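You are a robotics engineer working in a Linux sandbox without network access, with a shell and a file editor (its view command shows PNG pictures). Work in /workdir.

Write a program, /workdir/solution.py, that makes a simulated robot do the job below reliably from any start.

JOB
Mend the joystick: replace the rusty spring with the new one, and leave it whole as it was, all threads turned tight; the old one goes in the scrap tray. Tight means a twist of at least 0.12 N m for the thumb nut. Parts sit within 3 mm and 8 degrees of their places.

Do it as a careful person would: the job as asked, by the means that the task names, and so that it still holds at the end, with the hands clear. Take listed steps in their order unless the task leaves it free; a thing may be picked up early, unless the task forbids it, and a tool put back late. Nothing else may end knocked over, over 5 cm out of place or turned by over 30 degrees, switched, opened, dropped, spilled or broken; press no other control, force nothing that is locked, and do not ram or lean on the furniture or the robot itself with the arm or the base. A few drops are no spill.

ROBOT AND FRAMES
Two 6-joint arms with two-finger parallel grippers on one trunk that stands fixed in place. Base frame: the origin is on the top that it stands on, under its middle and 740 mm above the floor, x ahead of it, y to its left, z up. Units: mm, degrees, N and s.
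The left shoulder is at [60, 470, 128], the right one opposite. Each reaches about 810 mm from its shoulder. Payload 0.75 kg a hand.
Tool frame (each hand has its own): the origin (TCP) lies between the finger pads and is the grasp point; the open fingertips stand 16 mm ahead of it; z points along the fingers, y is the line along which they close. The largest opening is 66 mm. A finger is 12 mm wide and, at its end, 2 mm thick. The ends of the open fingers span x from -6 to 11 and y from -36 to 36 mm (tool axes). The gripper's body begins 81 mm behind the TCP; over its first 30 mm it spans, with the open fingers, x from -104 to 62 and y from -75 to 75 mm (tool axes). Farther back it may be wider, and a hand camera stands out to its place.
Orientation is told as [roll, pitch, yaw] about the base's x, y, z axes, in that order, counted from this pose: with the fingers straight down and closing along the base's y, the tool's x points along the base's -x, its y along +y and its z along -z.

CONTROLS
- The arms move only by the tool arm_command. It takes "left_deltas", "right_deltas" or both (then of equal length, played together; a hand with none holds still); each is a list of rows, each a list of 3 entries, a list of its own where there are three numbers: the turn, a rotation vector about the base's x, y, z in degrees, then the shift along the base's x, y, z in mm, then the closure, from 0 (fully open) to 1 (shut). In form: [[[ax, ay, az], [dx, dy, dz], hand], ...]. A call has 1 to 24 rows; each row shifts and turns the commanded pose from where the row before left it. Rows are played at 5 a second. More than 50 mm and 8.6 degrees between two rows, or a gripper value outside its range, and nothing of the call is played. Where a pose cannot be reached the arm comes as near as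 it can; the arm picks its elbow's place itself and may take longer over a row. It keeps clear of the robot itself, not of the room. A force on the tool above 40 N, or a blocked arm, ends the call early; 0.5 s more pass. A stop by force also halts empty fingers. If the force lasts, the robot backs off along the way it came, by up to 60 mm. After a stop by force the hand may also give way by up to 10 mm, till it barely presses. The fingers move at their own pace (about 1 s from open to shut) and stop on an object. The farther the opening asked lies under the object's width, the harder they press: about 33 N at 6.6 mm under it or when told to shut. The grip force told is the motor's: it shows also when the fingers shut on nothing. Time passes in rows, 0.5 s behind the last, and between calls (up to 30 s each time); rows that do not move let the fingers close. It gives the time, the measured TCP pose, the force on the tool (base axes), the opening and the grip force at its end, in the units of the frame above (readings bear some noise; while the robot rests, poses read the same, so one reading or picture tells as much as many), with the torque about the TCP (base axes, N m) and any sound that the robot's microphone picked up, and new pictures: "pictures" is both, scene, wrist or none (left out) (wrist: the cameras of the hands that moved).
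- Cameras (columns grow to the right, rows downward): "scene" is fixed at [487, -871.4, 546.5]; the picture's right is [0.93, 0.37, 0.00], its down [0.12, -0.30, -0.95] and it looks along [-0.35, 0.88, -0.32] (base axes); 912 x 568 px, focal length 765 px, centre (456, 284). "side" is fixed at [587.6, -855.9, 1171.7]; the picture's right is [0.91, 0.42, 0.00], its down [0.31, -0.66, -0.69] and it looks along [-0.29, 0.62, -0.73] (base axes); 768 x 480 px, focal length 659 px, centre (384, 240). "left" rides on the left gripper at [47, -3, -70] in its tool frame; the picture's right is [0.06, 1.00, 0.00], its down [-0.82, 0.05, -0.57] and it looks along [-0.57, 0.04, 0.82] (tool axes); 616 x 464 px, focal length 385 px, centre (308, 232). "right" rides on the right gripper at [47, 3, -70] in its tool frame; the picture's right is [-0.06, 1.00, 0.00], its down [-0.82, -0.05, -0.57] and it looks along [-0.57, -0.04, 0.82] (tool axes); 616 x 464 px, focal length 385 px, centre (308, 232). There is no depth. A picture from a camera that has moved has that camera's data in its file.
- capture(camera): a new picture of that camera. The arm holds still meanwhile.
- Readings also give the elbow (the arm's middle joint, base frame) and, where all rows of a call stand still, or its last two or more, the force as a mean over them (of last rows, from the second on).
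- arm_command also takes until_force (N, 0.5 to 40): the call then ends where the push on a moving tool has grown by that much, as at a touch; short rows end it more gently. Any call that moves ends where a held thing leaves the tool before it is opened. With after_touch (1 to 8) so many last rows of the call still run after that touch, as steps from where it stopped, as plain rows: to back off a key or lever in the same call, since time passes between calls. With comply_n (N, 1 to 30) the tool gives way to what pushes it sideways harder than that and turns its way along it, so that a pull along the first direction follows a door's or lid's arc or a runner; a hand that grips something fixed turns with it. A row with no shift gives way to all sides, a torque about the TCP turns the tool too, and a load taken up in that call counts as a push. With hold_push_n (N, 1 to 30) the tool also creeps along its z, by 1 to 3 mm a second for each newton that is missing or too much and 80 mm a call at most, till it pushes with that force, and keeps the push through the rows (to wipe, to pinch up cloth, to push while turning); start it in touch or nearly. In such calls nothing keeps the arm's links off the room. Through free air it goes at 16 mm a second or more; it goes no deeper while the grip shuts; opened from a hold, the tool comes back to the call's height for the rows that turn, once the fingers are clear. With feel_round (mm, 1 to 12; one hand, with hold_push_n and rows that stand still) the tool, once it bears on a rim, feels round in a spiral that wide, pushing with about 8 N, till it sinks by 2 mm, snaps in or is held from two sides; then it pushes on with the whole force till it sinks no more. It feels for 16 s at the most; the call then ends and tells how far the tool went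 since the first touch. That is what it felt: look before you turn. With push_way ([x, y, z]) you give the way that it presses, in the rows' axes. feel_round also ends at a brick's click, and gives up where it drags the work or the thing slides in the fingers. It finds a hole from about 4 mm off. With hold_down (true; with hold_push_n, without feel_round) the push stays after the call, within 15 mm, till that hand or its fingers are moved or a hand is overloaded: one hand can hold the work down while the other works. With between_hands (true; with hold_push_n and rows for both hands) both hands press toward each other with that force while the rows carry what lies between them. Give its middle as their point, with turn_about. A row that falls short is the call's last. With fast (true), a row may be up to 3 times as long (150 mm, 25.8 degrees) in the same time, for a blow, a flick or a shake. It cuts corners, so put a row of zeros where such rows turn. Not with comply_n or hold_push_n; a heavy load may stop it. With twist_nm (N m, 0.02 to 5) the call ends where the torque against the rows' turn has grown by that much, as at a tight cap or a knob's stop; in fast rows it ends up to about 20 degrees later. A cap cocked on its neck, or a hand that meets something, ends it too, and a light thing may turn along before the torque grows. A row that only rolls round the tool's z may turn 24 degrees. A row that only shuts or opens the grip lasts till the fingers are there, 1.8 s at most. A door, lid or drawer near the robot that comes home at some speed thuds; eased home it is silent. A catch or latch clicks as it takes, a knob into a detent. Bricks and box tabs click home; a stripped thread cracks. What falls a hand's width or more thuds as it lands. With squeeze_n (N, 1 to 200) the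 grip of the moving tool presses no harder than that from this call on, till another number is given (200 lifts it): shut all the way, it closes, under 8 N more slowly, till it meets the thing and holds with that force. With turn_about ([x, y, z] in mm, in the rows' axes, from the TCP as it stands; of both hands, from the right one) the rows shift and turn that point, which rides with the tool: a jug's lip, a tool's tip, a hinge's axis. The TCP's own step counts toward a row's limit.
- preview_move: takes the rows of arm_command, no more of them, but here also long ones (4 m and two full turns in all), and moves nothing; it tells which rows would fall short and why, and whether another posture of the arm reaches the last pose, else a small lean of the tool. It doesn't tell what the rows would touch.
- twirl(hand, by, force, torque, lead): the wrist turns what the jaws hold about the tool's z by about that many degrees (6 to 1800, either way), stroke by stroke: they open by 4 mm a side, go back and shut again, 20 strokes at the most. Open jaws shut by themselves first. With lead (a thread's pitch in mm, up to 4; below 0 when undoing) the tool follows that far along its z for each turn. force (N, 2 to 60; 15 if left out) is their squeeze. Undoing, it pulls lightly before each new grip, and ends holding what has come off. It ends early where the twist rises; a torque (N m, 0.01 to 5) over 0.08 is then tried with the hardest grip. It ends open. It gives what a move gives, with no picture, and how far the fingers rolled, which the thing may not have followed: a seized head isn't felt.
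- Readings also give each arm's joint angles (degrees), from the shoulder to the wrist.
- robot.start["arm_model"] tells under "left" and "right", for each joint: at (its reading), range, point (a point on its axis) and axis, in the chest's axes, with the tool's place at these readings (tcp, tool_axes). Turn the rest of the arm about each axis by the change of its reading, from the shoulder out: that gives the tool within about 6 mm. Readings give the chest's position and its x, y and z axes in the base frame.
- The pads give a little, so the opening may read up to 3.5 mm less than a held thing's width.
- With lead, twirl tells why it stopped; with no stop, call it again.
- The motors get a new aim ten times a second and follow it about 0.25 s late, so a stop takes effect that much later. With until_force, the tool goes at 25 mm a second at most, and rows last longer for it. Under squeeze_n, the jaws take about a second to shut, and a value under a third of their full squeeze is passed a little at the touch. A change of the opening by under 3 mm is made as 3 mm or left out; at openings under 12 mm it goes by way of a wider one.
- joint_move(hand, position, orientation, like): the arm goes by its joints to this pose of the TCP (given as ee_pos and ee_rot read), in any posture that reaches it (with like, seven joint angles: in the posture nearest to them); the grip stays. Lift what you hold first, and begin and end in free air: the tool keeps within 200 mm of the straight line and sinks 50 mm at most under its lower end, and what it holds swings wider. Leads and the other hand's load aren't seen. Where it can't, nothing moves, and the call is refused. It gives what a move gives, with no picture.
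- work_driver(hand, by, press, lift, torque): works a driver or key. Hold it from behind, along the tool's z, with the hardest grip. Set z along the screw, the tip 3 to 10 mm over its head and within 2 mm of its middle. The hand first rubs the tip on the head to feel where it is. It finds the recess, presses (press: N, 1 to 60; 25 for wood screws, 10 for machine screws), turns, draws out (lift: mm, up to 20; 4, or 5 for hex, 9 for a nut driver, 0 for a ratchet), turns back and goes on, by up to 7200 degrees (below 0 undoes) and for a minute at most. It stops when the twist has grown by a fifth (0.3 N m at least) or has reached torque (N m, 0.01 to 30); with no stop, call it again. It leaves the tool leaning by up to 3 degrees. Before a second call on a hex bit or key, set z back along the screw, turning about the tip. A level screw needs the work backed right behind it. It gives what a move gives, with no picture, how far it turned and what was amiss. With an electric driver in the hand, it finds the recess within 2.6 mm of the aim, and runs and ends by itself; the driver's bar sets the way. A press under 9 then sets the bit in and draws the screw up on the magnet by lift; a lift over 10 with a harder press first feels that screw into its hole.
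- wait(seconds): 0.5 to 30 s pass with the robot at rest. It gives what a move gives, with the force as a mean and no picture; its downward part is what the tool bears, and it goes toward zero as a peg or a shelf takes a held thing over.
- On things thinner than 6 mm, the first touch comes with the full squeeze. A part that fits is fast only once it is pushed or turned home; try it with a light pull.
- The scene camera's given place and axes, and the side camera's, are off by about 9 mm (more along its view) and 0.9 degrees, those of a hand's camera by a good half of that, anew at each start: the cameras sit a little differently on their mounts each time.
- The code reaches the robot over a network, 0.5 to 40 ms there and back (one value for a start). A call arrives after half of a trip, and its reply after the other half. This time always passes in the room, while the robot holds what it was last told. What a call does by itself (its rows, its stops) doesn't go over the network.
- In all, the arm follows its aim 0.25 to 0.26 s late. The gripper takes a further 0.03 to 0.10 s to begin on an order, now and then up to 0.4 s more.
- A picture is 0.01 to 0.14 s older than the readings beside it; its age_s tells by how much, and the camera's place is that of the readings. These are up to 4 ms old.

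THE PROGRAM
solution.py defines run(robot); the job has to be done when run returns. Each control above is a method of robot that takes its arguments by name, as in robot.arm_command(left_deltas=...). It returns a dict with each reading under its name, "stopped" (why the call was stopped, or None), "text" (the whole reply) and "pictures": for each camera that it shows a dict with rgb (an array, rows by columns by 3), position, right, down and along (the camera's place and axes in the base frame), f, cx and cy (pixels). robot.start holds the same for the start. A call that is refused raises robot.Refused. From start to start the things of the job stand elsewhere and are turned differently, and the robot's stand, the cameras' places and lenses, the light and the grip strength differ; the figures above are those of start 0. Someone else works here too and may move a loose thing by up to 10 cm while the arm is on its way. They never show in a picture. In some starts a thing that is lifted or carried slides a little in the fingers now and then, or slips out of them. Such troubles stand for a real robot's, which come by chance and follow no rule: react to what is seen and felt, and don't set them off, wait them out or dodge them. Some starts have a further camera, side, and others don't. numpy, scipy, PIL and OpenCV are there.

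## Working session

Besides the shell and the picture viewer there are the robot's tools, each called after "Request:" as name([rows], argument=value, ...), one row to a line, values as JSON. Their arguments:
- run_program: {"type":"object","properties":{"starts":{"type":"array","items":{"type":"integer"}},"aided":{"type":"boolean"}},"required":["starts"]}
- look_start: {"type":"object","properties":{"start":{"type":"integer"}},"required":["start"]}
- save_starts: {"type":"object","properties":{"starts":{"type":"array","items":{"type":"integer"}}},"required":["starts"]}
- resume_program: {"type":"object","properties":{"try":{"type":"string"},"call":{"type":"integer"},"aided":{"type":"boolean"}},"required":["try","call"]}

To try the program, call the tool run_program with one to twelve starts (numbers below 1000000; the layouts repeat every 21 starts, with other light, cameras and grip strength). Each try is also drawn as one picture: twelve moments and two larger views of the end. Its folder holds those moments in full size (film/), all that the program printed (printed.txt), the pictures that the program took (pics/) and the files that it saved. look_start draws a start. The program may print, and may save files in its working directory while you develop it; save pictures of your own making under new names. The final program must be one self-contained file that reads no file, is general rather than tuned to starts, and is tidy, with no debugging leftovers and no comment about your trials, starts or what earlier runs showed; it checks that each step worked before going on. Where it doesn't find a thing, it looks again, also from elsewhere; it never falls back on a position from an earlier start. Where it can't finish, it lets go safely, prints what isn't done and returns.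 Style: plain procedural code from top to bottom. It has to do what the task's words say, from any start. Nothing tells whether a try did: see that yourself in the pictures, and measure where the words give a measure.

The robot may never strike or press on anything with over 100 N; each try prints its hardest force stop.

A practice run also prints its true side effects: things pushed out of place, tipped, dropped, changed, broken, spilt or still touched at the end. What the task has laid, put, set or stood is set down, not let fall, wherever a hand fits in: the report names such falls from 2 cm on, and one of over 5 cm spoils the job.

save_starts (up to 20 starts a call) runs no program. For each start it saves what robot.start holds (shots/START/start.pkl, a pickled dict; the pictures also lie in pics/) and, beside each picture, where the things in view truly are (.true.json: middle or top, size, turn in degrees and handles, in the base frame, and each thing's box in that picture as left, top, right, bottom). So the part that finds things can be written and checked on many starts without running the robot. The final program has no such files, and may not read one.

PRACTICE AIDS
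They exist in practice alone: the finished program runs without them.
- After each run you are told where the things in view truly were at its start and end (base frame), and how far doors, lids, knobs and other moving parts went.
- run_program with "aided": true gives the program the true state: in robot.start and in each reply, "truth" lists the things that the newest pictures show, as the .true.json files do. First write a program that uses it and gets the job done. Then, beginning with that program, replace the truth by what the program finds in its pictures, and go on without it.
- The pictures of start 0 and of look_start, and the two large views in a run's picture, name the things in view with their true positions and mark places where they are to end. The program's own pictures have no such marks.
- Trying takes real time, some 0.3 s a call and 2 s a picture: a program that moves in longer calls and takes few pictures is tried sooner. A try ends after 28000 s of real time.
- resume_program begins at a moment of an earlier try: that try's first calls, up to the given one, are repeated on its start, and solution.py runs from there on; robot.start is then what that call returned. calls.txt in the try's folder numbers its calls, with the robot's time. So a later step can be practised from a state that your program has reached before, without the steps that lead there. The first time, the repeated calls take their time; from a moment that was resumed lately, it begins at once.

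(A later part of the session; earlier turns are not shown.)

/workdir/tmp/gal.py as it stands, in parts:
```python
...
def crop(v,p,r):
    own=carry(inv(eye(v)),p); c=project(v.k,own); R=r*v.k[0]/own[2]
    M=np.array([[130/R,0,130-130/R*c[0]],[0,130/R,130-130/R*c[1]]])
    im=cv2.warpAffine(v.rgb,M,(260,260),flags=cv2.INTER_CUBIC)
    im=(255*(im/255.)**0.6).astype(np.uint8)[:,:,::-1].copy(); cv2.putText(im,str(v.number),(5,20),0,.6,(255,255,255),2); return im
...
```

View /workdir/runs/052_start128/film.png

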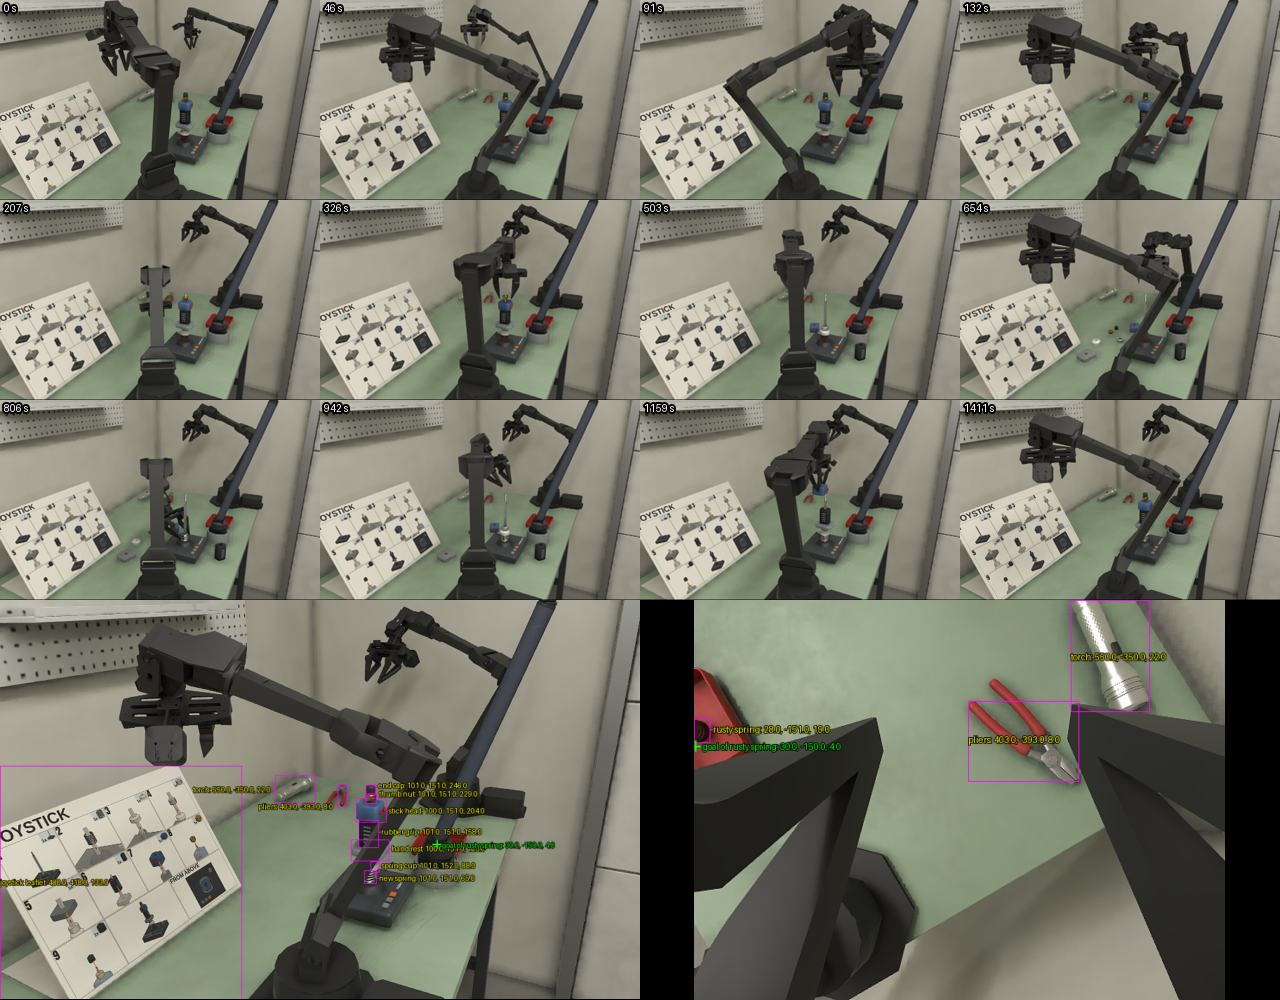

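```bash
cd /workdir && ls runs/052_start128/film && ls runs/052_start128/pics | tail -12 && python3 - <<'E'
from PIL import Image
import glob
fs=sorted(glob.glob('runs/052_start128/film/*.png')+glob.glob('runs/052_start128/film/*.jpg'))
print([(f,Image.open(f).size) for f in fs])
E
```

```text
00_0s.png
01_46s.png
02_91s.png
03_132s.png
04_207s.png
05_326s.png
06_503s.png
07_654s.png
08_806s.png
09_942s.png
10_1159s.png
11_1411s.png
955_left.json
955_left.png
962_left.json
962_left.png
975_left.json
975_left.png
980_left.json
980_left.png
983_left.json
983_left.png
995_left.json
995_left.png
[('runs/052_start128/film/00_0s.png', (640, 400)), ('runs/052_start128/film/01_46s.png', (640, 400)), ('runs/052_start128/film/02_91s.png', (640, 400)), ('runs/052_start128/film/03_132s.png', (640, 400)), ('runs/052_start128/film/04_207s.png', (640, 400)), ('runs/052_start128/film/05_326s.png', (640, 400)), ('runs/052_start128/film/06_503s.png', (640, 400)), ('runs/052_start128/film/07_654s.png', (640, 400)), ('runs/052_start128/film/08_806s.png', (640, 400)), ('runs/052_start128/film/09_942s.png', (640, 400)), ('runs/052_start128/film/10_1159s.png', (640, 400)), ('runs/052_start128/film/11_1411s.png', (640, 400))]
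```

```bash
cd /workdir && python3 - <<'E'
from PIL import Image
d='runs/052_start128/'
out=Image.new('RGB',(1600,720))
for i,f in enumerate(['00_0s','09_942s','10_1159s','11_1411s']):
    out.paste(Image.open(d+'film/'+f+'.png').crop((325,175,415,337)).resize((400,720),Image.LANCZOS),(400*i,0))
out.save('/tmp/collar128.png')
E
```

```text
(no output)
```

View /tmp/collar128.png

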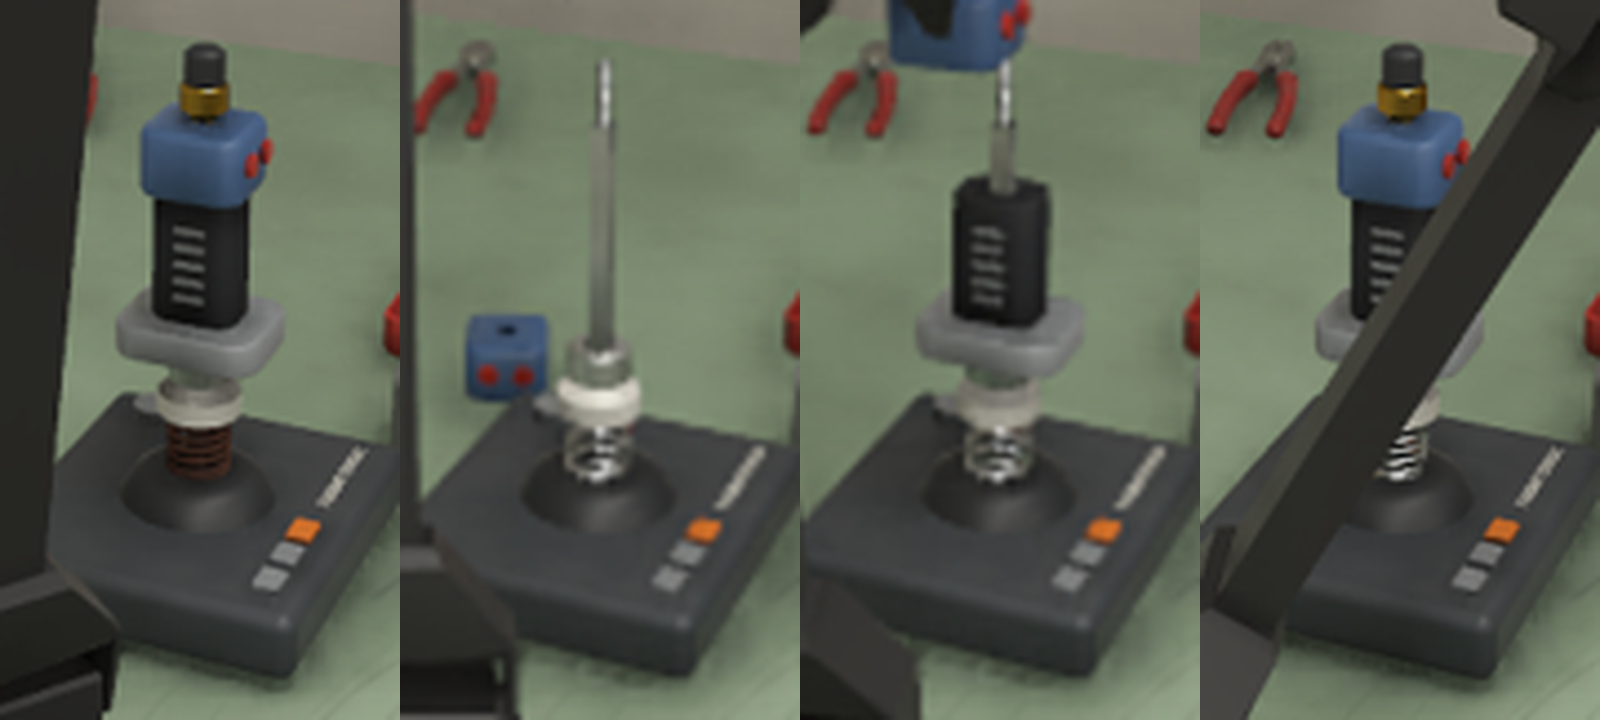

